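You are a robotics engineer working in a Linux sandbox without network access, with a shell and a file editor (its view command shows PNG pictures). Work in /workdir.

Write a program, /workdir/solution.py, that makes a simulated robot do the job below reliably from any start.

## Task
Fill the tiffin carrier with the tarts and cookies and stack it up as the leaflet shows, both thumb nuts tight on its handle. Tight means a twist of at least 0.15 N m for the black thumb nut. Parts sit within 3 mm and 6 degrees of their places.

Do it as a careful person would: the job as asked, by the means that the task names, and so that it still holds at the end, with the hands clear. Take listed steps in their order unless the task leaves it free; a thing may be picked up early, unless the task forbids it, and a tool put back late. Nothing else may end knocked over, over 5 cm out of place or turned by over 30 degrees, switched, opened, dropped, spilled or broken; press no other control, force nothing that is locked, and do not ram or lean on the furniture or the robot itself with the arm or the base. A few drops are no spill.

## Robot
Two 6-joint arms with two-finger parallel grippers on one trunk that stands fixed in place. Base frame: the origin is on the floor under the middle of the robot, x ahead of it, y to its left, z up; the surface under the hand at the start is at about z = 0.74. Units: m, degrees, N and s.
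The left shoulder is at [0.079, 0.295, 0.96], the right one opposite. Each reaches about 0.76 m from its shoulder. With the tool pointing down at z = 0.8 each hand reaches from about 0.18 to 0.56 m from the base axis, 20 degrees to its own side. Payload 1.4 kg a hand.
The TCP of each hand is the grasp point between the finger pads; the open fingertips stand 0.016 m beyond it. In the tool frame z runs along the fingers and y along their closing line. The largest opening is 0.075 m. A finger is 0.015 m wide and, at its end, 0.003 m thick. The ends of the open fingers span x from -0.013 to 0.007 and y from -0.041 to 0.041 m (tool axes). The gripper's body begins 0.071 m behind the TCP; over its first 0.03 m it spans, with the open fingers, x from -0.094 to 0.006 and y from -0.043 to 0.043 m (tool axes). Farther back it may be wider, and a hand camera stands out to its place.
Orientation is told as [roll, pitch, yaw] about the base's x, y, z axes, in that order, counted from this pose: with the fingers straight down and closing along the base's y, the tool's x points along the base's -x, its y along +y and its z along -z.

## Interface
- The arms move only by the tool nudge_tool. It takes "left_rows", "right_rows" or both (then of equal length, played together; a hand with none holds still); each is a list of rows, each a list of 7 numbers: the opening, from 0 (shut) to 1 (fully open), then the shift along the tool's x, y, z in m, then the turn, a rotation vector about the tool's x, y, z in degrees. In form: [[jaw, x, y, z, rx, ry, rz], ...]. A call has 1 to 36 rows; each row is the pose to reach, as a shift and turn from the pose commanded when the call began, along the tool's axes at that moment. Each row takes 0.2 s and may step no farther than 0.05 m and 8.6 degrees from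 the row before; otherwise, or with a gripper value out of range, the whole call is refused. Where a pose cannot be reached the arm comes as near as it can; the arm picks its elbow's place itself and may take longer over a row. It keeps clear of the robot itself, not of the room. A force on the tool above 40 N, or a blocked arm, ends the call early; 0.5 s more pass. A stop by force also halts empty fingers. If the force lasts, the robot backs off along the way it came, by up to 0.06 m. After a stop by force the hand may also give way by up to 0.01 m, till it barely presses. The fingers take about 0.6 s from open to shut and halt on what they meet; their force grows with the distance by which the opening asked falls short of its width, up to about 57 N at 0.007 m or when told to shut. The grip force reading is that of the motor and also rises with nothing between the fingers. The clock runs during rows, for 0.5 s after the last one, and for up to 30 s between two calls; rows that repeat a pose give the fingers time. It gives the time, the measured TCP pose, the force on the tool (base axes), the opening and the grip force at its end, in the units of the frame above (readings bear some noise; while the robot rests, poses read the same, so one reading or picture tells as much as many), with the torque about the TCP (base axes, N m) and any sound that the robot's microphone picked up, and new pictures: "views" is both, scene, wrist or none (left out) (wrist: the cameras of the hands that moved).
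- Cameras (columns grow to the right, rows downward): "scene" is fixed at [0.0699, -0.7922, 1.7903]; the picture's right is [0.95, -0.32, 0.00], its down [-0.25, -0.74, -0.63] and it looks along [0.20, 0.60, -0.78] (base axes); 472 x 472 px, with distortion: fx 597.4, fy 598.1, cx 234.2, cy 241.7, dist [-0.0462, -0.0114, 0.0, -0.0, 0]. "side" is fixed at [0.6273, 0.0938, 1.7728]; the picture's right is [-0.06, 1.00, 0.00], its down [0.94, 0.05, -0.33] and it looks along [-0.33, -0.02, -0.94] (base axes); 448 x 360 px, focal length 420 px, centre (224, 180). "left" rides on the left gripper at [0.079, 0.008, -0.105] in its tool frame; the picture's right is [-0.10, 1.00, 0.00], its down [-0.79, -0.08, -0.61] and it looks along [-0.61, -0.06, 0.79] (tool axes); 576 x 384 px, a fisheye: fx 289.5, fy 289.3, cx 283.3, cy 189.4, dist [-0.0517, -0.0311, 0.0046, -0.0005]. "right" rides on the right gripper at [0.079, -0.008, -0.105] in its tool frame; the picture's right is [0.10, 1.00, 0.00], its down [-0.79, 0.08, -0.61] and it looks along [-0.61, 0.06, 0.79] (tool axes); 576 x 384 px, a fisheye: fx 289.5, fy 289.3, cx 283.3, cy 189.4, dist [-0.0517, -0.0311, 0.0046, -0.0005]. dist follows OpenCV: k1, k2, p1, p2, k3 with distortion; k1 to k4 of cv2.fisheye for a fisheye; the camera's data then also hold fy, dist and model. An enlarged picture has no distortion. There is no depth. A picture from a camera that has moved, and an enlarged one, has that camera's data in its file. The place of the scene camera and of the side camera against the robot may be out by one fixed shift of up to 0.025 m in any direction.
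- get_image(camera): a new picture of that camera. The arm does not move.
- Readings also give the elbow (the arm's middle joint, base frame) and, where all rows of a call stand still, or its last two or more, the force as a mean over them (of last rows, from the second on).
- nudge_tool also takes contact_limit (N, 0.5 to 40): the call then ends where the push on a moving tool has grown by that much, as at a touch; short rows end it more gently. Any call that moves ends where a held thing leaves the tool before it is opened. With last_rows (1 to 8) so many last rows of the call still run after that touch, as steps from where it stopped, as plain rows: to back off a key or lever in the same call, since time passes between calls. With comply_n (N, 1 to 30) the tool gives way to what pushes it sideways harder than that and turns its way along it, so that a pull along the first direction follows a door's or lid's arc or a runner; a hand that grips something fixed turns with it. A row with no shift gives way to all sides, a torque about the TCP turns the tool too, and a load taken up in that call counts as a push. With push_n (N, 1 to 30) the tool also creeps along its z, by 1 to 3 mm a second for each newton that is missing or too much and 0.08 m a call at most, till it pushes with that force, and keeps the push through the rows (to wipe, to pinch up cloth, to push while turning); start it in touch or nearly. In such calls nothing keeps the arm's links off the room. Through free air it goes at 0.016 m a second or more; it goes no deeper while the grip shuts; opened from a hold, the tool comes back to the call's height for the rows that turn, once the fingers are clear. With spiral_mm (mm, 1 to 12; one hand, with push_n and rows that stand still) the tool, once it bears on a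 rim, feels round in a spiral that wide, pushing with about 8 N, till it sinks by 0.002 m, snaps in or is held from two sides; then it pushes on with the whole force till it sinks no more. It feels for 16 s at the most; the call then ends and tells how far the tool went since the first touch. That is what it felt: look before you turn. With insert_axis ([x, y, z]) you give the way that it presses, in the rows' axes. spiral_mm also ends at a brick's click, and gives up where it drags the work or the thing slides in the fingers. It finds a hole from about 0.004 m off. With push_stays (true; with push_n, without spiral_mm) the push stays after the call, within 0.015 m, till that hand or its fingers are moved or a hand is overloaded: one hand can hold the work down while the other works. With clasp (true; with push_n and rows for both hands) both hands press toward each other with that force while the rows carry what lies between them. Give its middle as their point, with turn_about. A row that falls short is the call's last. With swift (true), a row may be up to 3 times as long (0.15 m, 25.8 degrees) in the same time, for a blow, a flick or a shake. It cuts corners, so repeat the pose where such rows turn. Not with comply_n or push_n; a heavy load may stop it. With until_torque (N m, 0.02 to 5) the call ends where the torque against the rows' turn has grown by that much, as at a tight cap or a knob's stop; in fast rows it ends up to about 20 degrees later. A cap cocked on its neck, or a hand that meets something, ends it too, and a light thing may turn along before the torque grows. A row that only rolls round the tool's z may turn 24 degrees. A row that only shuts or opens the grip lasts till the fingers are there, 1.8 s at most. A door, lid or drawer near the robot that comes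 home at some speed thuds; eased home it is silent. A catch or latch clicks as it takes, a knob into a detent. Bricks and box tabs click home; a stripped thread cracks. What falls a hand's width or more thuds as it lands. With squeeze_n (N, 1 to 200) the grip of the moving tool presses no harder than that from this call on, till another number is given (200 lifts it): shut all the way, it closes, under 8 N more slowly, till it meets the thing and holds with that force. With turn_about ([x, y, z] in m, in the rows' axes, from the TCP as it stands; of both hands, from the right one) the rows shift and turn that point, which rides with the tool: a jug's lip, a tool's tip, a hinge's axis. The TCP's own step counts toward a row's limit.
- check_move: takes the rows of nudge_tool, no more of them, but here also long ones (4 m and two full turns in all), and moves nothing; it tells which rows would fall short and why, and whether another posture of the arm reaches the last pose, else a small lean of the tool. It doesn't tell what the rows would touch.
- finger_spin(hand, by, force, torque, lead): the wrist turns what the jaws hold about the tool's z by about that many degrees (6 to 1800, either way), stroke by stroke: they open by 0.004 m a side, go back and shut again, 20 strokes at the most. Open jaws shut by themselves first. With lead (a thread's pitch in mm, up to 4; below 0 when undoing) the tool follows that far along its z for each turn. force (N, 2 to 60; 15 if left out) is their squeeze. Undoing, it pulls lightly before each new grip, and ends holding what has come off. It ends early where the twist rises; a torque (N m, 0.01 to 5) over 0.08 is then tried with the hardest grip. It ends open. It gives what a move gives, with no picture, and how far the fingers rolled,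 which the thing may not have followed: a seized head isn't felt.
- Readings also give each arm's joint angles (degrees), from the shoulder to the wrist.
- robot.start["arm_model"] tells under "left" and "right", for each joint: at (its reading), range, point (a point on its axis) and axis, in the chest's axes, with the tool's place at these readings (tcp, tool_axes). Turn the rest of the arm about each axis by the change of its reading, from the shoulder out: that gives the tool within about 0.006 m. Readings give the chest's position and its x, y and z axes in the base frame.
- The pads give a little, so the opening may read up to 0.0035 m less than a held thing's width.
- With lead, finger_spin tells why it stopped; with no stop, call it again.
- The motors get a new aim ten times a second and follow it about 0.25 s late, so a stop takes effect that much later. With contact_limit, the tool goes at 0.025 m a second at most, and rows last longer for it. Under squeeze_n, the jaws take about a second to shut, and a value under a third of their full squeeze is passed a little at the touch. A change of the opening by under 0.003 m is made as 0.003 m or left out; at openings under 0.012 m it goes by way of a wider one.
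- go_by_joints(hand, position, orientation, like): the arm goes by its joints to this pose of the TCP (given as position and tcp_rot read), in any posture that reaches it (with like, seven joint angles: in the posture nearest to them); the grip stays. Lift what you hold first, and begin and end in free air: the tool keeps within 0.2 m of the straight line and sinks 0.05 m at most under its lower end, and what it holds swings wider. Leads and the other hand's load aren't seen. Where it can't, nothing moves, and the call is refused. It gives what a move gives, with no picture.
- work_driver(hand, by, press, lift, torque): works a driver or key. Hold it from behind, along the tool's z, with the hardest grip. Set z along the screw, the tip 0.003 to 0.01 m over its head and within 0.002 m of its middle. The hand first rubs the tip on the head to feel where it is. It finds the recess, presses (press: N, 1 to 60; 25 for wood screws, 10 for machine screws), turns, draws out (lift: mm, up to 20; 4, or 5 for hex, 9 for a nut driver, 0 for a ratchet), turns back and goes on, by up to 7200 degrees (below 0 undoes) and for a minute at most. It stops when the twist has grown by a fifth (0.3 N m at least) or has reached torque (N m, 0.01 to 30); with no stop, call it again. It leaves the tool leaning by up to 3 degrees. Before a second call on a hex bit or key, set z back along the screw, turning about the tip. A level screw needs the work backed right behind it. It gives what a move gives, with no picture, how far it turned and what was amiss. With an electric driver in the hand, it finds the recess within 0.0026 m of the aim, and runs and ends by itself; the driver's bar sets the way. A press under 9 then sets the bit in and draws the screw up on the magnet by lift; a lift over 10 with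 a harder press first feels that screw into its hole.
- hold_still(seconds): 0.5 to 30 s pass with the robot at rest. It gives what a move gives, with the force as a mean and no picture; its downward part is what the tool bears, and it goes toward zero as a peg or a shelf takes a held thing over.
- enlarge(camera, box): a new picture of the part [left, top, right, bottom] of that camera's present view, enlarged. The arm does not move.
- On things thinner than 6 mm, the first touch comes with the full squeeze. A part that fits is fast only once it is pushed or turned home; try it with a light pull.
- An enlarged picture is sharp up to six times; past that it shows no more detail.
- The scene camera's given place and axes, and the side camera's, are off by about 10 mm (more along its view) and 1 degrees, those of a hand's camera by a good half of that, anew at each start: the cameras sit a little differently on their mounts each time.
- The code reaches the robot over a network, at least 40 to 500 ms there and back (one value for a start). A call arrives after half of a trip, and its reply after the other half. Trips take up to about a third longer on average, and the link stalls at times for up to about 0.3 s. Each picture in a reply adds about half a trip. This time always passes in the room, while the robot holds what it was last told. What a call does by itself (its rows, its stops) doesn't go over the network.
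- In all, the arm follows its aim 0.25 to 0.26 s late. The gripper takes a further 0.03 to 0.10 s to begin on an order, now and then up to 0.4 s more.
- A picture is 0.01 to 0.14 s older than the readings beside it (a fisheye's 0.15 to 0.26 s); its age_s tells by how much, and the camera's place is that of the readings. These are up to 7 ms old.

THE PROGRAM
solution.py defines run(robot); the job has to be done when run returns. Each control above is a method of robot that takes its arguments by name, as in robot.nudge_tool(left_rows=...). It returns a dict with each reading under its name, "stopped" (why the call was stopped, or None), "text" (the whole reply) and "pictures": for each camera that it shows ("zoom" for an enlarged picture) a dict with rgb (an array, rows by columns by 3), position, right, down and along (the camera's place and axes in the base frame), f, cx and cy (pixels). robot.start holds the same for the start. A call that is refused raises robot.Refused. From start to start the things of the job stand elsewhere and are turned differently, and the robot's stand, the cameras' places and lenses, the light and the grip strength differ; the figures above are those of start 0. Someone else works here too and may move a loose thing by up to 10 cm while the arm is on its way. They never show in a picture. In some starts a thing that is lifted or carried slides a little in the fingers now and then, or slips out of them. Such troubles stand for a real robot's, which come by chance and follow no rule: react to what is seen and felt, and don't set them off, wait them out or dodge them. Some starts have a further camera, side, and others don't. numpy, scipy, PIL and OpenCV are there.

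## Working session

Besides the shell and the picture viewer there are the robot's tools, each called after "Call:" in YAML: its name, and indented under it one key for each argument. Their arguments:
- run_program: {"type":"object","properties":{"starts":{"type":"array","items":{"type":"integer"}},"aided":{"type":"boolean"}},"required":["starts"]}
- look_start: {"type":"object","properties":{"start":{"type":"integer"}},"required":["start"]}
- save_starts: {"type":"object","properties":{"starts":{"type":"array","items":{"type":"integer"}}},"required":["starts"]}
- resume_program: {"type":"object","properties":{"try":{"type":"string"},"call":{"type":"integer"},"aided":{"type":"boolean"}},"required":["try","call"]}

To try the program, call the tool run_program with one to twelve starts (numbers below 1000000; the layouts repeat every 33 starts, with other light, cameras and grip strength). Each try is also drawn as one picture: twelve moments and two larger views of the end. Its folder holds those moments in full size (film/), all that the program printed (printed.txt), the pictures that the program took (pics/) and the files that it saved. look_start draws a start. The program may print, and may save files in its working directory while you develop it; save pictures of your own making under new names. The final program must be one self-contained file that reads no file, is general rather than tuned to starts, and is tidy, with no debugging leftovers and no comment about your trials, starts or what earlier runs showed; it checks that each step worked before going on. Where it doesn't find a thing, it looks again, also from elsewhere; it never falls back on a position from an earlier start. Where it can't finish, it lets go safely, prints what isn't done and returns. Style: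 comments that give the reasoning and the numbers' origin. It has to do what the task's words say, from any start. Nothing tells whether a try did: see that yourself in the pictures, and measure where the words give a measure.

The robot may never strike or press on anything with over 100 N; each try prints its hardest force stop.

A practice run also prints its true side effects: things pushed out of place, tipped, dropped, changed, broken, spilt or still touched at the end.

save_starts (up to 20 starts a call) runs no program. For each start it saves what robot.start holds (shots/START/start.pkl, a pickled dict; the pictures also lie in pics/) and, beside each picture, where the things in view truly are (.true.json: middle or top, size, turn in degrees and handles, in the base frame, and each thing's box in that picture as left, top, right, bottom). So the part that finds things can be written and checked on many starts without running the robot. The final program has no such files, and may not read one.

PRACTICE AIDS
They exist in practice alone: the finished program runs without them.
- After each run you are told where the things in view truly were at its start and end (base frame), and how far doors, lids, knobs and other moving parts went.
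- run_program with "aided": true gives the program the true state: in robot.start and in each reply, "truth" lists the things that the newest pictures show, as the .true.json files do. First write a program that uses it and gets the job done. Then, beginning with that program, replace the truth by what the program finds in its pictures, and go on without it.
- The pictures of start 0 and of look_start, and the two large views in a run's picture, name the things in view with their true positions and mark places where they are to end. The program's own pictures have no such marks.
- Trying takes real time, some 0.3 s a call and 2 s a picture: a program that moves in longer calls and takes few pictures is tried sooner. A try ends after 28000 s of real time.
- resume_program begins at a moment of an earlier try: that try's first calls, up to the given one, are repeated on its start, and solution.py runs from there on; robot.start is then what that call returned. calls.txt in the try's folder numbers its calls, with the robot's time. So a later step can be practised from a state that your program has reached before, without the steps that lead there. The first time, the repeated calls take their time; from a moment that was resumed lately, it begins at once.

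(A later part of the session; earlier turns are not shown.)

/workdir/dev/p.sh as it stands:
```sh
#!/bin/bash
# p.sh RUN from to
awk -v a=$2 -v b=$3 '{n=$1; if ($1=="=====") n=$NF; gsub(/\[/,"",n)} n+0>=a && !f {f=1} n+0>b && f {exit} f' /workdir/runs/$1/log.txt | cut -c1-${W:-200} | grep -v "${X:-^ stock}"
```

```bash
cd /workdir && c() { awk -v a=$2 -v b=$3 '$1+0>=a && !f {f=1} $1+0>b {exit} f' runs/$1/calls.log | cut -c1-150; }; c 039_start60 190 204; echo; c 039_start60 312 330; echo; c 039_start38 490 507; X="in hand\|^ stock" dev/p.sh 039_start38 488 508 | grep -v "vs truth"; grep stock runs/039_start38/log.txt | cut -c1-60
```

```text
191 left rows 13 pos [0.5024, 0.1229, 0.77] rot [-4.2, -17.7, 22.4] F [0.6, 0.5, -0.5] w 25.0 gf 3.3 
      follow shake off 0.1 0.1 -0.4 -0.1 -0.2 0.2
192 left rows 3 pos [0.5033, 0.122, 0.7711] rot [-4.4, -17.6, 22.4] F [-1.9, 0.8, 0.3] w 35.1 gf 0.1 
193 left rows 16 pos [0.5023, 0.1226, 0.8151] rot [-4.3, -17.7, 22.5] F [0.8, 0.3, -1.2] w 35.1 gf 0.0 
      follow shake off -0.9 0.6 -1.1 0.1 -0.0 0.1
195 left rows 5 pos [0.5018, 0.1232, 0.8904] rot [-4.2, -17.6, 22.4] F [-1.2, -0.1, -1.8] w 35.1 gf 0.1 
      follow  off -0.4 0.6 0.2 0.1 0.1 -0.1
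196 left rows 35 pos [0.5165, 0.1115, 0.8169] rot [-5.0, 10.8, -122.2] F [-1.1, 1.3, 0.2] w 75.0 gf 0.1 
      follow shake off -0.0 -0.6 1.9 0.1 0.2 -0.1
202 left rows 28 pos [0.5536, 0.1242, 0.8107] rot [-2.2, -36.4, -59.3] F [-1.3, -0.3, -0.3] w 34.9 gf 0.1 
      follow shake off 1.3 -0.1 -0.1 -0.0 -0.2 -0.2
204 left rows 15 pos [0.5418, 0.1249, 0.7798] rot [-2.3, -36.5, -59.2] F [3.3, -0.2, -0.5] w 34.9 gf 0.0 
      follow shake off -0.4 -1.1 1.2 -0.1 -0.1 -0.1

312 left rows 16 pos [0.532, 0.1239, 0.843] rot [-2.5, -25.9, -62.7] F [0.3, -0.2, -0.2] w 35.5 gf 0.1 
      follow shake off 0.5 1.2 -0.7 0.1 0.4 0.2
314 left rows 20 pos [0.644, 0.2158, 0.7947] rot [1.2, -35.7, -16.1] F [-0.7, -0.2, 0.6] w 41.5 gf 0.1 
      follow shake off -0.0 -1.1 1.6 0.1 -0.3 0.0
316 left rows 13 pos [0.6421, 0.2158, 0.7987] rot [0.4, -26.3, -16.5] F [-0.5, -0.1, -0.1] w 41.5 gf 0.1 
      follow shake off 1.3 0.9 -1.2 -0.3 0.1 0.1
318 left rows 15 pos [0.6436, 0.2157, 0.771] rot [0.9, -25.8, -17.0] F [1.4, -0.1, 0.2] w 41.5 gf 0.1 
      follow shake off -1.2 -0.1 0.4 0.2 -0.1 -0.2
320 left rows 13 pos [0.6453, 0.2149, 0.7573] rot [0.8, -26.0, -16.7] F [2.2, 0.0, 0.8] w 41.5 gf 0.1 
      follow shake off 0.2 -0.6 1.3 0.0 -0.1 0.1
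321 left rows 10 pos [0.6432, 0.2157, 0.7544] rot [0.7, -25.7, -16.7] F [0.9, -0.9, -0.2] w 41.5 gf 0.0 
      follow shake off -2.0 0.2 -1.7 0.0 0.2 0.0
322 left rows 10 pos [0.6463, 0.2143, 0.7562] rot [0.8, -26.1, -16.9] F [7.1, -0.7, -1.2] w 41.5 gf 0.1 
      follow shake off 1.2 -1.3 0.3 -0.0 -0.2 -0.1
323 left rows 10 pos [0.6456, 0.217, 0.7559] rot [0.7, -25.6, -16.5] F [1.5, 0.0, 1.2] w 41.5 gf 0.1 
      follow shake off 0.5 1.5 -0.3 0.0 0.3 0.2
324 left rows 10 pos [0.6444, 0.2153, 0.7548] rot [0.6, -26.2, -16.7] F [10.3, -2.7, -1.1] w 41.5 gf 0.0 
      follow shake off -0.7 -0.3 -1.1 -0.2 -0.2 -0.0
326 left rows 4 pos [0.6439, 0.2153, 0.7542] rot [0.6, -25.8, -16.7] F [-2.0, 0.4, 0.7] w 25.8 gf 3.3 {'squeeze_n': 200}
327 left rows 8 pos [0.646, 0.2146, 0.8028] rot [0.6, -26.2, -16.8] F [4.5, -0.4, 0.3] w 25.8 gf 2.2 
      follow  off 2.3 -0.8 3.8 -0.1 -0.4 -0.1
329 left rows 21 pos [0.539, 0.1607, 0.8277] rot [4.8, -27.1, 23.6] F [-0.9, 0.4, 0.4] w 25.8 gf 2.8 
      follow shake off -5.0 1.6 -2.5 0.2 0.8 0.0

490 left rows 16 pos [0.4756, 0.1075, 0.8851] rot [-0.6, -32.3, -45.8] F [0.9, 0.4, -0.4] w 35.5 gf 0.0 
      follow shake off -0.5 0.1 -0.0 0.0 -0.0 0.0
492 left rows 30 pos [0.1974, 0.4818, 0.9667] rot [-1.5, -1.8, 49.5] F [-1.3, -0.9, -0.7] w 35.5 gf 0.1 
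      follow shake off -0.1 0.1 -2.1 -0.3 0.1 -0.1
493 right rows 36 pos [0.6392, 0.0122, 0.7938] rot [1.9, -43.1, 28.7] F [-8.3, -3.8, 0.1] w 41.3 gf 0.1 
494 right rows 3 pos [0.638, 0.0121, 0.7921] rot [1.9, -43.1, 28.7] F [-7.9, -4.4, 0.6] w 41.3 gf 0.0 
      follow shake off 0.8 -1.5 -1.1 -0.0 -0.2 0.1
496 right rows 10 pos [0.6373, 0.0192, 0.7974] rot [2.6, -44.2, 27.8] F [-3.9, -1.6, 0.7] w 41.3 gf 0.1 
      follow shake off 0.5 1.6 2.3 -0.1 0.2 0.0
498 right rows 15 pos [0.6369, 0.0157, 0.7637] rot [2.2, -44.2, 28.1] F [0.1, 0.8, 0.6] w 41.3 gf 0.0 
      follow shake off 0.0 -1.2 -0.5 0.1 -0.3 0.0
500 right rows 13 pos [0.6368, 0.0181, 0.7509] rot [2.2, -43.6, 28.1] F [5.9, 3.8, -1.6] w 41.3 gf 0.0 
      follow shake off -0.4 1.6 0.8 -0.0 0.1 0.0
501 right rows 10 pos [0.6375, 0.0159, 0.7498] rot [2.1, -43.6, 28.1] F [1.7, 0.6, -0.7] w 41.3 gf 0.0 
      follow shake off 0.4 -0.6 -0.3 -0.1 0.1 -0.1
503 right rows 4 pos [0.6382, 0.0152, 0.7494] rot [2.1, -44.1, 28.0] F [8.2, 5.5, -2.7] w 25.5 gf 2.3 {'squeeze_n': 200}
504 right rows 8 pos [0.6373, 0.0156, 0.7918] rot [2.1, -43.6, 28.1] F [-0.9, -0.3, -0.1] w 25.5 gf 2.6 
      follow  off -1.4 0.1 -2.8 -0.2 0.4 0.1
506 right rows 22 pos [0.4816, 0.1369, 0.8574] rot [0.8, -44.1, 43.7] F [-1.0, -1.5, -0.7] w 25.5 gf 2.7 
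      follow shake off 0.6 -0.8 4.1 0.0 -0.5 -0.1
   489 grip 35.4 -> 35.5 F 0.1
   491 fit base 0.73 d -0.4 -0.2 0.0 -0.3 -0.1 -0.2
   491 fit cashew 0.71 d -1.3 -0.1 -0.0 -0.2 -0.2 -0.0
===== put_in ['cashew'] 491
 491 pick cashew at 644.0 18.0 740.0 lean 0 right cost 4.2 yaw 30 tilt 47 -> 485.0 146.4 814.6 lean 0 yaw 45 tilt 47
   495 examine cashew doubt 0.04 -> cashew lean 2 score 0.66 lead 0.33 d -0.5 4.1 2.2 (1.4s)
 495 pick cashew at 643.7 22.3 742.2 lean 2 right cost 3.6 yaw 30 tilt 49 -> 485.0 146.4 814.6 lean 0 yaw 45 tilt 47
   497 fit cashew 0.69 d 0.5 -0.6 0.1 0.7 -0.8 0.0
   499 fit cashew 0.71 d 0.3 -0.4 -0.3 0.5 -0.6 -0.0
   502 fit cashew 0.77 d 0.4 -0.1 0.0 0.2 -0.1 0.0
  [503 nudge_tool] stopped in row 2 (right hand): the held thing left the tool; the commanded pose is now the measured one
   503 grip 26.4 -> 25.5 F 2.3
   505 fit cashew 0.75 d 2.2 -1.6 0.8 -0.4 -0.9 -1.0
   507 fit base 0.17 d -2.2 11.4 0.4 0.1 0.1 -2.4  FAILED
Setback with the four cashew pastries: the carrier is not at its place.
===== recover [] 507
 stock 490.8 103.2 -5.2 yellow 329.5 294.9 740.0 0.00; green
 stock 464.6 122.7 -90.0 yellow 328.0 296.0 740.0 0.00; pink
 stock 436.0 140.0 -85.0 lid 580.0 318.0 740.0 0.00; nut 282
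 stock 434.4 139.3 -85.0 nut 280.0 208.0 740.0 0.02; nut 262
 stock 434.7 139.1 -85.0 nut 262.0 148.0 740.0 0.04; nut 282
 stock 436.0 140.0 -85.0 nut 262.0 148.0 740.0 0.03; nut 280
 stock 434.6 139.9 -85.0 nut 280.0 208.0 740.0 0.02; nut 262
 stock 434.8 139.9 -85.0 nut 282.0 208.0 740.0 0.03; nut 264
 stock 436.0 140.0 -85.0 nut 264.0 148.0 740.0 0.04; nut 280
 stock 435.2 139.3 -85.0 nut 280.0 208.0 740.0 0.03; nut 264
```

```bash
cd /workdir && X="^ stock\|TRUE" dev/p.sh 039_start35 586 614; awk -v a=600 -v b=614 '$1+0>=a && !f {f=1} $1+0>b {exit} f' runs/039_start35/calls.log | cut -c1-150; ls runs/039_start35/o_06[01]*
```

```text
   588 fit nut 0.72 d -0.8 -1.2 0.9 -0.3 0.1 0.0
   593 fit nut 0.79 d 0.1 0.5 -0.4 -0.1 0.3 -0.0
   594 grip 0.0 -> 22.5 F 28.8
   596 fit nut 0.72 d 1.7 2.4 -0.9 -0.2 0.3 -0.0
      in hand -0.0 1.1 3.3 -0.0 0.2 0.1
   598 fit base 0.60 d -1.8 3.2 -1.5 0.0 -0.1 -0.0
   598 fit nut 0.78 d -2.6 -3.5 0.8 0.0 0.0 -0.0
      in hand 2.3 0.3 -0.4 -0.0 0.2 0.1
   601 fit base 0.69 d 0.2 0.1 0.5 0.3 -0.2 -0.1
   601 fit nut 0.81 d -1.2 -0.7 0.4 -0.1 0.0 -0.0
      in hand 2.9 0.6 -1.7 -0.0 0.2 0.1
      misses -0.6 1.2 3.2
   604 fit base 0.69 d 0.3 -0.3 0.4 0.3 -0.3 -0.1
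   604 fit nut 0.82 d -1.1 -1.3 0.5 -0.0 0.1 0.0
      in hand 3.7 0.3 -3.2 -0.0 0.2 0.1
      misses -0.3 1.8 2.5
   607 fit base 0.69 d -0.1 -0.1 -0.5 0.3 -0.2 0.0
   607 fit nut 0.83 d -0.3 -0.4 -0.2 -0.0 0.0 -0.0
      in hand 4.2 0.3 -3.4 -0.0 0.2 0.1
      misses -0.1 -0.1 4.2
   609 fit base 0.69 d -0.2 -0.0 -0.2 0.3 -0.2 0.0
   609 fit nut 0.84 d 0.6 0.8 -0.1 -0.1 0.0 -0.0
      in hand 3.6 0.5 -2.6 -0.0 0.2 0.1
      misses 3.2 -4.6 -3.0
  [611 nudge_tool] heard: thud
   611 grip 30.7 -> 30.6 F 0.0
   613 fit base 0.70 d -0.2 0.7 0.1 0.2 -0.1 0.1
   613 fit nut 0.29 d 0.0 -0.0 0.9 0.0 -0.0 -0.0  FAILED
Setback with putting on the nuts: the nut did not stay on its rod.
===== recover [] 613
600 right rows 10 pos [0.5022, 0.0114, 0.8949] rot [2.8, -48.0, 38.3] F [0.3, -0.4, -0.6] w 22.5 gf 29.0 
      follow shake off -0.4 -0.3 0.1 -0.1 0.0 0.0
602 right rows 10 pos [0.5037, 0.0121, 0.8956] rot [2.9, -48.6, 38.0] F [0.1, -0.2, -0.2] w 22.5 gf 29.2 
      follow shake off 0.4 0.3 1.0 0.1 -0.3 -0.0
603 right rows 10 pos [0.5028, 0.0126, 0.894] rot [3.1, -48.2, 37.9] F [2.0, 2.0, 0.0] w 22.5 gf 28.5 
      follow shake off -0.6 0.8 -0.7 -0.0 0.1 0.0
605 right rows 10 pos [0.5048, 0.0118, 0.8949] rot [3.0, -48.4, 37.9] F [-1.7, -0.4, -0.7] w 22.5 gf 28.7 
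      follow shake off 0.3 -1.0 0.4 -0.0 -0.0 -0.0
606 right rows 10 pos [0.5049, 0.0131, 0.8955] rot [2.9, -48.3, 38.2] F [-0.2, 0.3, -1.1] w 22.5 gf 28.3 
      follow shake off 0.3 0.4 1.0 -0.1 -0.0 0.2
608 right rows 20 pos [0.5085, 0.015, 0.8882] rot [2.9, -49.6, 38.2] F [-0.3, -0.6, -0.2] w 22.5 gf 28.8 
610 right rows 4 pos [0.5085, 0.015, 0.8872] rot [2.9, -49.7, 38.2] F [2.4, 2.0, 1.7] w 22.5 gf 28.7 
611 right rows 3 pos [0.5077, 0.0151, 0.8855] rot [2.9, -49.4, 38.3] F [-0.1, -0.9, 1.3] w 30.6 gf 0.0 
612 right rows 16 pos [0.5055, 0.0135, 0.9231] rot [2.9, -48.3, 38.0] F [-0.4, -0.2, -0.7] w 30.6 gf 0.1 
      follow shake off -2.5 -1.9 -7.4 -0.7 0.9 -0.3
614 right rows 34 pos [0.2064, -0.4753, 0.9676] rot [0.4, -0.8, -52.2] F [0.7, -0.9, 0.7] w 30.6 gf 0.1 
      follow shake off 2.2 -0.4 -0.4 0.2 -0.2 0.2
runs/039_start35/o_0601.jpg
runs/039_start35/o_0604.jpg
runs/039_start35/o_0607.jpg
runs/039_start35/o_0609.jpg
runs/039_start35/o_0613.jpg
```

```bash
cd /workdir && X="^ stock\|TRUE" dev/p.sh 039_start41 246 266;X="^ stock\|TRUE" dev/p.sh 039_start41 575 586; X="^ stock\|TRUE" dev/p.sh 039_start33 208 228; c() { awk -v a=$2 -v b=$3 '$1+0>=a && !f {f=1} $1+0>b {exit} f' runs/$1/calls.log | cut -c1-150; }; c 039_start41 256 262; c 039_start41 578 581; c 039_start33 214 222
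```

```text
   247 fit base 0.77 d -0.7 -0.2 0.1 -0.8 -0.1 -0.1
   247 fit pineapple 0.83 d -1.1 -0.2 -0.1 -0.0 -0.0 0.0
        vs truth 0.3 0.8 -0.4 along -0.5
   249 fit base 0.74 d -0.4 0.7 0.0 -0.8 0.2 -0.0
   249 fit pineapple 0.83 d -0.2 0.7 -0.0 -0.1 0.0 0.0
        vs truth 0.5 0.8 -0.3 along -0.6
   250 grip 26.4 -> 26.6 F 1.6
   252 fit pineapple 0.73 d 0.2 -1.1 -0.6 -0.7 0.1 -0.7
        vs truth 0.7 -0.2 0.2 along -0.4
      in hand 1.6 -0.1 0.1 0.1 0.1 0.1
   254 fit base 0.79 d -0.7 0.8 -2.0 -0.8 0.4 0.2
   254 fit pineapple 0.86 d -0.8 -1.3 -1.2 -0.1 -0.8 -0.2
        vs truth 1.9 -1.5 2.1 along -1.1
      in hand 1.9 -0.1 0.3 0.1 0.1 0.1
   259 fit base 0.64 d 1.6 -0.4 1.2 -0.1 -0.4 0.1
   259 fit pineapple 0.81 d 0.3 -0.2 1.0 -0.8 -1.1 0.4
        vs truth 0.3 -0.2 1.4 along -0.7
      in hand 1.2 -0.1 -0.1 0.1 0.1 0.1
  [260 nudge_tool] stopped in row 8 (left hand): the held thing left the tool; the commanded pose is now the measured one
Setback with the four pineapple pastries: the pineapple slipped in the fingers.
===== recover [] 260
   262 fit pineapple 0.72 d -0.3 -1.8 0.6 -2.3 -0.2 -1.8
        vs truth -1.4 -2.5 -0.3 along 2.7
      in hand 0.3 0.5 -0.6 0.1 0.1 0.1
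   264 fit pineapple 0.76 d -0.6 0.5 -0.1 0.2 -0.9 -0.6
      in hand 0.7 0.1 -0.4 0.1 0.1 0.1
   266 grip 35.4 -> 35.7 F 0.0
   577 fit base 0.55 d -1.7 1.2 -0.6 0.1 0.2 0.5
   577 fit pineapple 0.63 d -1.7 1.0 0.0 0.1 -0.0 -0.0
        vs truth 0.9 0.1 -0.3 along 0.6
   578 grip 26.4 -> 26.6 F 1.4
  [579 nudge_tool] stopped in row 4 (right hand): the held thing left the tool; the commanded pose is now the measured one
Setback with the four pineapple pastries: the pineapple slipped in the fingers.
===== recover [] 579
   581 fit pineapple 0.65 d -0.1 -1.0 -0.1 1.5 -0.7 -0.2
        vs truth 1.8 -0.4 0.1 along 0.5
      in hand 0.0 1.2 1.4 0.1 -0.1 0.1
   583 fit pineapple 0.68 d 1.0 -0.0 -0.1 0.6 -0.5 0.1
      in hand -0.1 0.5 1.3 0.1 -0.1 0.1
   585 grip 35.4 -> 35.7 F 0.2
   208 examine pineapple doubt 0.00 -> pineapple lean 1 score 0.52 lead 0.16 d -0.8 -0.0 -0.7 (0.8s)
   208 fit pineapple 0.61 d 0.0 -0.2 -0.0 -0.1 -0.0 0.0
        vs truth 0.1 0.6 -0.3 along 0.0
   209 examine pineapple doubt 0.00 -> pineapple lean 1 score 0.48 lead 0.06 d -0.4 -1.5 -1.6 (0.9s)
   209 fit pineapple 0.60 d -0.2 -1.0 -0.1 -0.0 -0.0 -0.0
        vs truth 0.1 0.2 -0.4 along 0.2
   210 examine pineapple doubt 0.00 -> pineapple lean 1 score 0.62 lead 0.24 d -1.3 0.2 -1.9 (0.8s)
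   210 fit pineapple 0.62 d 0.2 0.4 -0.1 0.1 -0.0 -0.0
        vs truth 0.3 -0.2 -0.4 along 0.4
   211 examine pineapple doubt 0.00 -> pineapple lean 2 score 0.63 lead 0.20 d 0.1 -1.2 -1.9 (1.3s)
   211 fit pineapple 0.61 d 0.1 0.5 -0.1 -0.0 -0.0 0.0
        vs truth 0.4 0.2 -0.4 along 0.2
   filling -22.1 -21.4 11.7 | -23.3 22.5 11.7 | 23.1 -21.0 12.1 | 21.7 22.0 12.2  off: 
===== stack ['yellow'] 211
 211 pick yellow at 264.5 238.5 740.0 lean 0 left cost 1.5 yaw -75 tilt 20 -> 440.0 49.0 781.9 lean 1 yaw -91 tilt 21
   213 fit yellow 0.66 d 1.0 -1.4 2.3 -0.3 0.0 -0.6
   215 fit yellow 0.63 d -0.3 -0.9 -0.6 -0.2 0.1 -0.2
   217 grip 0.0 -> 2.1 F 56.8
  [218 nudge_tool] stopped in row 8 (left hand): the held thing left the tool; the commanded pose is now the measured one
Setback with the yellow tier: the yellow slipped in the fingers.
===== recover [] 218
   220 fit yellow 0.22 d -3.2 8.7 -8.3 -0.0 0.1 -0.7  FAILED
      in hand 0.3 -0.1 0.2 -0.1 0.0 -0.0
   221 grip 9.0 -> 10.1 F 0.0
256 left rows 10 pos [0.5141, 0.024, 0.8163] rot [8.5, -32.8, -129.9] F [4.0, -1.7, 0.9] w 26.6 gf 1.7 
      follow shake off 0.2 -1.9 3.2 -0.1 -0.3 0.0
257 left rows 10 pos [0.5153, 0.0261, 0.8136] rot [8.4, -32.8, -129.9] F [8.4, -2.5, -0.5] w 26.6 gf 1.8 
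      follow shake off 1.4 0.2 0.6 -0.1 -0.3 -0.0
258 left rows 15 pos [0.513, 0.0265, 0.7845] rot [7.7, -33.0, -129.3] F [3.7, -1.5, 0.7] w 26.6 gf 1.0 
      follow shake off -0.9 1.1 -0.5 0.1 0.3 0.2
260 left rows 13 pos [0.5148, 0.0237, 0.7805] rot [8.3, -32.0, -130.0] F [4.5, -0.3, 1.3] w 26.6 gf 1.4 
261 left rows 3 pos [0.5147, 0.0237, 0.7804] rot [8.3, -32.0, -130.0] F [3.1, -0.5, 0.1] w 26.6 gf 1.7 
578 right rows 4 pos [0.5527, 0.0638, 0.7801] rot [-1.5, -41.1, 61.5] F [-2.7, -1.3, 0.2] w 26.6 gf 1.4 {'squeeze_n': 200}
579 right rows 8 pos [0.548, 0.0598, 0.7915] rot [-0.4, -39.5, 60.5] F [-0.3, 0.7, -0.7] w 26.6 gf 1.3 
580 right rows 3 pos [0.5481, 0.0598, 0.7916] rot [-0.4, -39.6, 60.5] F [0.6, -0.4, -1.0] w 26.6 gf 1.9 
214 left rows 15 pos [0.2572, 0.2536, 0.7733] rot [-4.3, -19.2, -73.8] F [-0.3, 0.9, 0.7] w 19.2 gf 0.0 
      follow shake off -0.8 -0.4 -0.2 -0.0 0.1 0.1
216 left rows 13 pos [0.2584, 0.253, 0.7592] rot [-4.3, -19.2, -74.1] F [-0.4, 0.5, -0.7] w 19.2 gf 0.1 
      follow shake off 0.5 -0.1 0.3 -0.0 -0.0 -0.0
217 left rows 4 pos [0.2581, 0.2529, 0.7592] rot [-4.4, -19.2, -74.1] F [0.1, 0.4, -0.7] w 2.1 gf 56.8 {'squeeze_n': 200}
218 left rows 8 pos [0.2574, 0.254, 0.8032] rot [-4.4, -19.0, -73.9] F [-1.2, 0.2, -2.1] w 0.0 gf 39.7 
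219 left rows 3 pos [0.2573, 0.254, 0.8031] rot [-4.5, -19.0, -73.9] F [-0.3, 0.7, -0.1] w 0.0 gf 40.3 
221 left rows 3 pos [0.2573, 0.2539, 0.8031] rot [-4.5, -19.0, -73.9] F [0.7, 0.4, -1.0] w 10.1 gf 0.0 
222 left rows 9 pos [0.256, 0.2548, 0.9959] rot [-4.5, -19.0, -73.8] F [-1.4, 0.1, -2.0] w 10.1 gf 0.0 
      follow  off -1.8 1.1 -2.1 0.0 0.0 0.1
```

```bash
cd /workdir && wc -l src/* && cat build.sh && cat src/a_geom.py src/b_shapes.py
```

```text
   124 src/a_geom.py
   215 src/b_shapes.py
   245 src/c_view.py
   199 src/d_arm.py
    89 src/e_grasp.py
   434 src/f_find.py
   148 src/g_room.py
    92 src/h_plan.py
   186 src/i_hand.py
   147 src/j_job.py
   194 src/k_nuts.py
    96 src/l_run.py
  2169 total
#!/bin/bash
# build.sh [dev files...]: solution.py = src/*.py + the given development files
cd /workdir; cat src/*.py "$@" > solution.py; python -c "import ast;ast.parse(open('/workdir/solution.py').read())"
import math
from functools import partial

import cv2
import numpy as np
from scipy.spatial import ConvexHull
from scipy.spatial.transform import Rotation

# ---------------------------------------------------------------------------------------------
# Poses. A pose is a 4 x 4 matrix; lengths are in metres and angles in degrees.
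# ---------------------------------------------------------------------------------------------
MM = 1e-3
UP = np.array([0.0, 0.0, 1.0])
TABLE = 0.74  # height of the table, as the task gives it
BEAM_FACE, BEAM_LEVELS = 0.162, (0.8, 0.847)  # the beam that carries the arms, as its own cameras show it
TOOL_DOWN = np.diag([-1.0, 1.0, -1.0, 1.0])  # the tool at roll = pitch = yaw = 0


class Failed(Exception):
    """A step could not be done."""


class Lost(Failed):
    """A part is not where it was believed to be."""


def turn(x=0.0, y=0.0, z=0.0):
    """The pose that turns by this rotation vector."""
    T = np.eye(4)
    T[:3, :3] = cv2.Rodrigues(np.radians([x, y, z]))[0]
    return T


def shift(x=0.0, y=0.0, z=0.0):
    T = np.eye(4)
    T[:3, 3] = x, y, z
    return T


def inv(T):
    return np.linalg.inv(T)


def apply(T, points):
    return np.asarray(points) @ T[:3, :3].T + T[:3, 3]


def pos(T):
    return T[:3, 3].copy()


def norm(v):
    return np.linalg.norm(v, axis=-1)


def dot(a, b):
    return (a * b).sum(-1)


def unit(v):
    return v / (np.linalg.norm(v, axis=-1, keepdims=True) + 1e-12)


def wrap(angle, period=360.0):
    return (angle + period / 2) % period - period / 2


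def heading(v):
    return math.degrees(math.atan2(v[1], v[0]))


def lean(T):
    """How far a pose's z axis is from straight up."""
    return math.degrees(math.acos(np.clip(T[2, 2], -1, 1)))


def nudged(T, d):
    """T shifted by d[:3] and turned about its own origin by d[3:], both along the outer axes."""
    out = turn(*d[3:]) @ T
    out[:3, 3] = T[:3, 3] + d[:3]
    return out


def gap(T0, T1):
    """The six numbers d for which nudged(T0, d) is T1."""
    rotation = Rotation.from_matrix(T1[:3, :3] @ T0[:3, :3].T)
    return np.r_[pos(T1) - pos(T0), rotation.as_rotvec(degrees=True)]


def raised(T, height):
    return shift(z=height) @ T


def lifted(T, height):
    """Tool poses (one or many) raised by height; by the robot's beam they come forward, too, out from under it."""
    T = raised(T, height)
    T[..., 0, 3] += np.clip(BEAM_FACE + 0.033 - T[..., 0, 3], 0, 0.6 * height)
    return T


def flat(point, yaw=0.0):
    return shift(*point) @ turn(z=yaw)


def levelled(T):
    """T set upright, with its place and its yaw kept."""
    return flat(pos(T), heading(T[:3, 0]))


def tool(point, yaw, tilt=0.0, roll=0.0):
    """A tool pose; tilt swings the fingers from straight down toward the direction yaw."""
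    return flat(point, yaw) @ turn(y=-tilt) @ turn(x=roll) @ TOOL_DOWN


def grid(*axes):
    return np.stack(np.meshgrid(*axes, indexing="ij"), -1).reshape(-1, len(axes))


def span(half, step):
    """Evenly spaced values from -half to half, zero among them."""
    n = int(round(half / step))
    return np.arange(-n, n + 1) * step


# ---------------------------------------------------------------------------------------------
# Shapes. All sizes were measured in enlarged pictures of the parts and are written in mm.
# A part's origin is the middle of its underside; its x axis runs through its two eyes.
# ---------------------------------------------------------------------------------------------
class Round:
    """A turned solid with the outline [(radius, z), ...]; bore makes it a tube."""

    def __init__(self, outline, bore=0.0, marks=(), rims=True):
        self.r, self.z = np.array(outline, float).T * MM
        self.bore = bore * MM
        self.circles = list(marks) + (list(outline) if rims else [])
        if bore:
            self.circles.append((bore, outline[-1][1]))

    def edges(self, eye):
        found = []
        for r, z in self.circles:
            a = np.linspace(0, 2 * np.pi, max(16, int(r * 4)), endpoint=False)
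            c, s = np.cos(a), np.sin(a)
            found.append((np.c_[r * c, r * s, z + 0 * a] * MM, np.c_[-s, c, 0 * a]))
        for r0, r1, z0, z1 in zip(self.r, self.r[1:], self.z, self.z[1:]):
            # A cone's outline is the pair of lines whose tangent planes hold the eye.
            cosine = (r0 + (r1 - r0) * (eye[2] - z0) / (z1 - z0)) / math.hypot(*eye[:2])
            if abs(cosine) < 1 and z1 - z0 > 2 * MM:
                for a in math.atan2(eye[1], eye[0]) + np.array([-1, 1]) * math.acos(cosine):
                    c, s = math.cos(a), math.sin(a)
                    found.append(line([r0 * c, r0 * s, z0], [r1 * c, r1 * s, z1]))
        return found

    def holds(self, points, skin):
        r, z = np.hypot(points[..., 0], points[..., 1]), points[..., 2]
        inside = (z > self.z[0] + skin) & (z < self.z[-1] - skin) & (r < np.interp(z, self.z, self.r) - skin)
        return inside & (r > self.bore + skin) if self.bore else inside

    def balls(self):
        """Rows of x, y, z, radius: small balls that fill the solid's surface."""
        ball = min(1.5 * MM if self.bore else 3 * MM, self.r.min(), (self.z[-1] - self.z[0]) / 2)
        rows = []
        for z in np.linspace(self.z[0] + ball, self.z[-1] - ball, 2 + int((self.z[-1] - self.z[0]) / (5 * MM))):
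            r = np.interp(z, self.z, self.r) - ball
            lid = not self.bore and z > self.z[-1] - ball * 1.01
            for radius in np.arange(r, -1e-9, -7 * MM) if lid else [r]:
                a = np.linspace(0, 2 * np.pi, 1 + int(radius * 1.4 / MM), endpoint=False)
                rows.append(np.c_[radius * np.cos(a), radius * np.sin(a), z + 0 * a])
        centres = np.concatenate(rows)
        return np.c_[centres, np.full(len(centres), ball)]


class Block:
    def __init__(self, x, y, z, drawn=(0, 1, 2)):
        self.low, self.high = np.sort(np.array([x, y, z], float) * MM).T
        self.drawn = drawn  # the axes along which its edges show

    def edges(self, eye):
        found = []
        for axis in self.drawn:
            for corner in grid(*[[self.low[k]] if k == axis else [self.low[k], self.high[k]] for k in range(3)]):
                found.append(line(corner, np.where(np.arange(3) == axis, self.high, corner)))
        return found

    def holds(self, points, skin):
        return ((points > self.low + skin) & (points < self.high - skin)).all(-1)

    def balls(self):
        ball = min(3 * MM, (self.high - self.low).min() / 2)
        centres = grid(*[np.linspace(a + ball, b - ball, 1 + math.ceil((b - a - 2 * ball) / (5 * MM) - 1e-6))
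                         for a, b in zip(self.low, self.high)])
        return np.c_[centres, np.full(len(centres), ball)]


class Placed:
    """A solid set at the pose T."""

    def __init__(self, solid, T):
        self.solid, self.T, self.back = solid, T, inv(T)

    def edges(self, eye):
        return [(apply(self.T, X), along @ self.T[:3, :3].T) for X, along in self.solid.edges(apply(self.back, eye))]

    def holds(self, points, skin):
        return self.solid.holds(apply(self.back, points), skin)

    def balls(self):
        return moved_balls(self.T, self.solid.balls())


def moved_balls(T, balls):
    return np.c_[apply(T, balls[:, :3]), balls[:, 3]]


def line(a, b):
    """Points about 1.5 mm apart between a and b, and the direction at each."""
    a, b = np.array(a, float), np.array(b, float)
    n = max(1, round(norm(b - a) / (1.5 * MM)))
    return a + ((np.arange(n) + 0.5) / n)[:, None] * (b - a), np.tile(unit(b - a), (n, 1))


class Shape:
    def __init__(self, *solids):
        self.solids = solids
        balls = [s.balls() for s in solids]
        self.bounds = [((b[:, 2] - b[:, 3]).min(), (b[:, 2] + b[:, 3]).max()) for b in balls]
        self.balls = np.concatenate(balls)
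        self.low = (self.balls[:, :3] - self.balls[:, 3:]).min(0)
        self.high = (self.balls[:, :3] + self.balls[:, 3:]).max(0)
        self.middle = (self.low + self.high) / 2
        self.radius = (norm(self.balls[:, :3] - self.middle) + self.balls[:, 3]).max()

    def edges(self, eye):
        found = [e for s in self.solids for e in s.edges(eye)]
        return np.concatenate([e[0] for e in found]), np.concatenate([e[1] for e in found])

    def hides(self, points, eye):
        """Which of the points the shape hides from the eye (all in the shape's frame)."""
        way = unit(eye - points)
        with np.errstate(divide="ignore", invalid="ignore"):
            t = (np.stack([self.low, self.high])[:, None] - points) / way
        first, last = np.maximum(t.min(0).max(1), 0.0), t.max(0).min(1)
        hidden = np.zeros(len(points), bool)
        near = np.flatnonzero(last > first)
        if len(near):
            # Short steps where the ray sets out, so that an edge is hidden by its own solid.
            steps = np.r_[0.7, 1.4, np.arange(2.5, (last - first)[near].max() / MM + 1, 1.6)] * MM
            P = points[near, None] + (first[near, None] + steps)[..., None] * way[near, None]
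            for solid, (low, high) in zip(self.solids, self.bounds):
                ray, step = np.nonzero((P[..., 2] > low) & (P[..., 2] < high) & ~hidden[near, None])
                hidden[near[ray[solid.holds(P[ray, step], 0.12 * MM)]]] = True
        return hidden


ROD_X, ROD_TOP = 66 * MM, 126 * MM
BASE_HEIGHT, TIER_HEIGHT, TIER_FLOOR = 8 * MM, 30 * MM, 4 * MM
BOARD_HEIGHT = 8 * MM
SIDES = (-1, 1)


def at_rods(solid):
    return [Placed(solid, shift(ROD_X * s)) for s in SIDES]


def eyes(z0, z1):
    return at_rods(Round([(9, z0), (9, z1)], bore=3.6))


SHAPES = {
    "base": Shape(Round([(56, 0), (56, 8)]),
                  *[Block((55 * s, 75 * s), (-10, 10), (0, 7), drawn=(0, 1)) for s in SIDES],
                  *at_rods(Round([(3, 7), (3, 124.6), (2, 126)], marks=[(3, 111.5)]))),
    "tier": Shape(Round([(56, 0), (56, 29.8)], bore=53, marks=[(56, 27), (53, 4)]),
                  Round([(54, 0), (54, 4)], rims=False),
                  Block((-53, 53), (-1.5, 1.5), (3, 13), drawn=(0,)),
                  Block((-1.5, 1.5), (-53, 53), (3, 13), drawn=(1,)), *eyes(21, 28.5)),
    "lid": Shape(Round([(56, 0), (56, 4)]), Round([(4, 3), (4, 15)], rims=False),
                 Round([(9.8, 14.4), (9.8, 24.5), (7, 28)]), *eyes(0, 7.5)),
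    "handle": Shape(*[Block((26.5 * s, 58 * s), (-6.8, 6.8), (0, 3), drawn=(0,)) for s in SIDES],
                    *[Block((26.5 * s, 28.8 * s), (-6.8, 6.8), (0, 55.5), drawn=(1, 2)) for s in SIDES],
                    Placed(Round([(7.5, -26), (9, -10), (9, 10), (7.5, 26)], rims=False), shift(z=49.5 * MM) @ turn(y=90)),
                    *eyes(0, 5.5)),
    "nut": Shape(Round([(8, 0), (8, 6.5)]), Round([(11.85, 6), (11.85, 17)], bore=3.2)),
    "pastry": Shape(Round([(13, 0), (14.9, 13.6), (13.1, 18.1), (8.4, 20.1)])),
    # The label printer is no part of the job, but it stands among the pastries. Its label sticks out in front.
    "printer": Shape(Block((-54, 54), (-60, 60), (0, 72)), Block((-88, -54), (-33, 33), (68, 72), drawn=())),
}

# The outline of one finger as its camera sees it: x, distance from the pad's face, z (tool axes).
FINGER_CORNERS = np.array([[5.7, 0, 13.5], [-4.7, 0, 13.2], [-17.8, 0.1, -1.3], [-48, 2.2, -34.5],
                           [5.8, 2.7, 14.3], [5.8, 7.7, -12.9], [5.8, 18.9, -39.7]]) * MM
FINGER_EDGES = ((0, 1), (1, 2), (2, 3), (4, 5), (5, 6), (0, 4))
# The finger in slices: z, its front and its thickness there. Its back is at x = 6 throughout.
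FINGER_SLICES = ((16.3, -6, 2.8), (-10.4, -30, 7.7), (-35, -53, 18.2), (-50, -94, 22), (-72, -95, 28))
TIP = np.array([0.0, 0.0, 16 * MM])  # the middle between the fingertips
CAMERA = np.array([0.079, 0.0, -0.105])
OPEN = 0.075
FAR = 0.02  # more room than this is as good as any


class Gripper:
    """The hand at one opening, as convex pieces in the tool frame."""
    known = {}

    @classmethod
    def at(cls, opening):
        key = round(opening / MM)
        if key not in cls.known:
            cls.known[key] = cls(key)
        return cls.known[key]

    def __init__(self, opening_mm):
        half = opening_mm / 2
        pieces = [[(x, s * (half + y), z) for z, front, thick in pair for x in (front, 6) for y in (0, thick)]
                  for s in SIDES for pair in zip(FINGER_SLICES, FINGER_SLICES[1:])]
        pieces.append(grid((-95, 6), (-47, 47), (-105, -68)))  # the racks that drive the fingers
        ring = np.radians(np.arange(0, 360, 45))
        pieces.append([(-44 + 33 * math.cos(a), 33 * math.sin(a), z) for a in ring for z in (-100, -230)])  # motors
        self.seen = [np.array(p, float) * MM for p in pieces[:-1]]
        pieces.append(grid((-20, 80), (-14, 14), (-127, -112)))  # the camera's stick
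        pieces.append([(87 + x, y, -119 + z) for x, z in ((19, 0), (0, 19), (-19, 0), (0, -19)) for y in (-22, 22)])
        self.corners = np.concatenate([np.array(p, float) * MM for p in pieces])
        faces = [np.unique(ConvexHull(np.array(p, float) * MM).equations.round(6), axis=0) for p in pieces]
        self.faces = np.concatenate(faces).astype(np.float32)
        self.middle, self.half = (self.corners.max(0) + self.corners.min(0)) / 2, np.ptp(self.corners, axis=0) / 2
        self.first_face = np.cumsum([0] + [len(f) for f in faces[:-1]])

    def clearance(self, T, balls):
        """The least distance, up to FAR, of the hand at pose T from the balls; it errs on the small side."""
        P = (balls[:, :3] - T[:3, 3]) @ T[:3, :3]
        near = (abs(P - self.middle) < self.half + FAR + balls[:, 3:]).all(1)
        outside = P[near].astype(np.float32) @ self.faces[:, :3].T + self.faces[:, 3]
        return (np.maximum.reduceat(outside, self.first_face, axis=1).min(1) - balls[near, 3]).min(initial=FAR)

    def lowest(self, T):
        """How low the hand may come at T, allowing for its tilt being off by 1.7 degrees."""
        return (T[..., 2, :3] @ self.corners.T - 0.03 * norm(self.corners - TIP)).min(-1) + T[..., 2, 3]
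```

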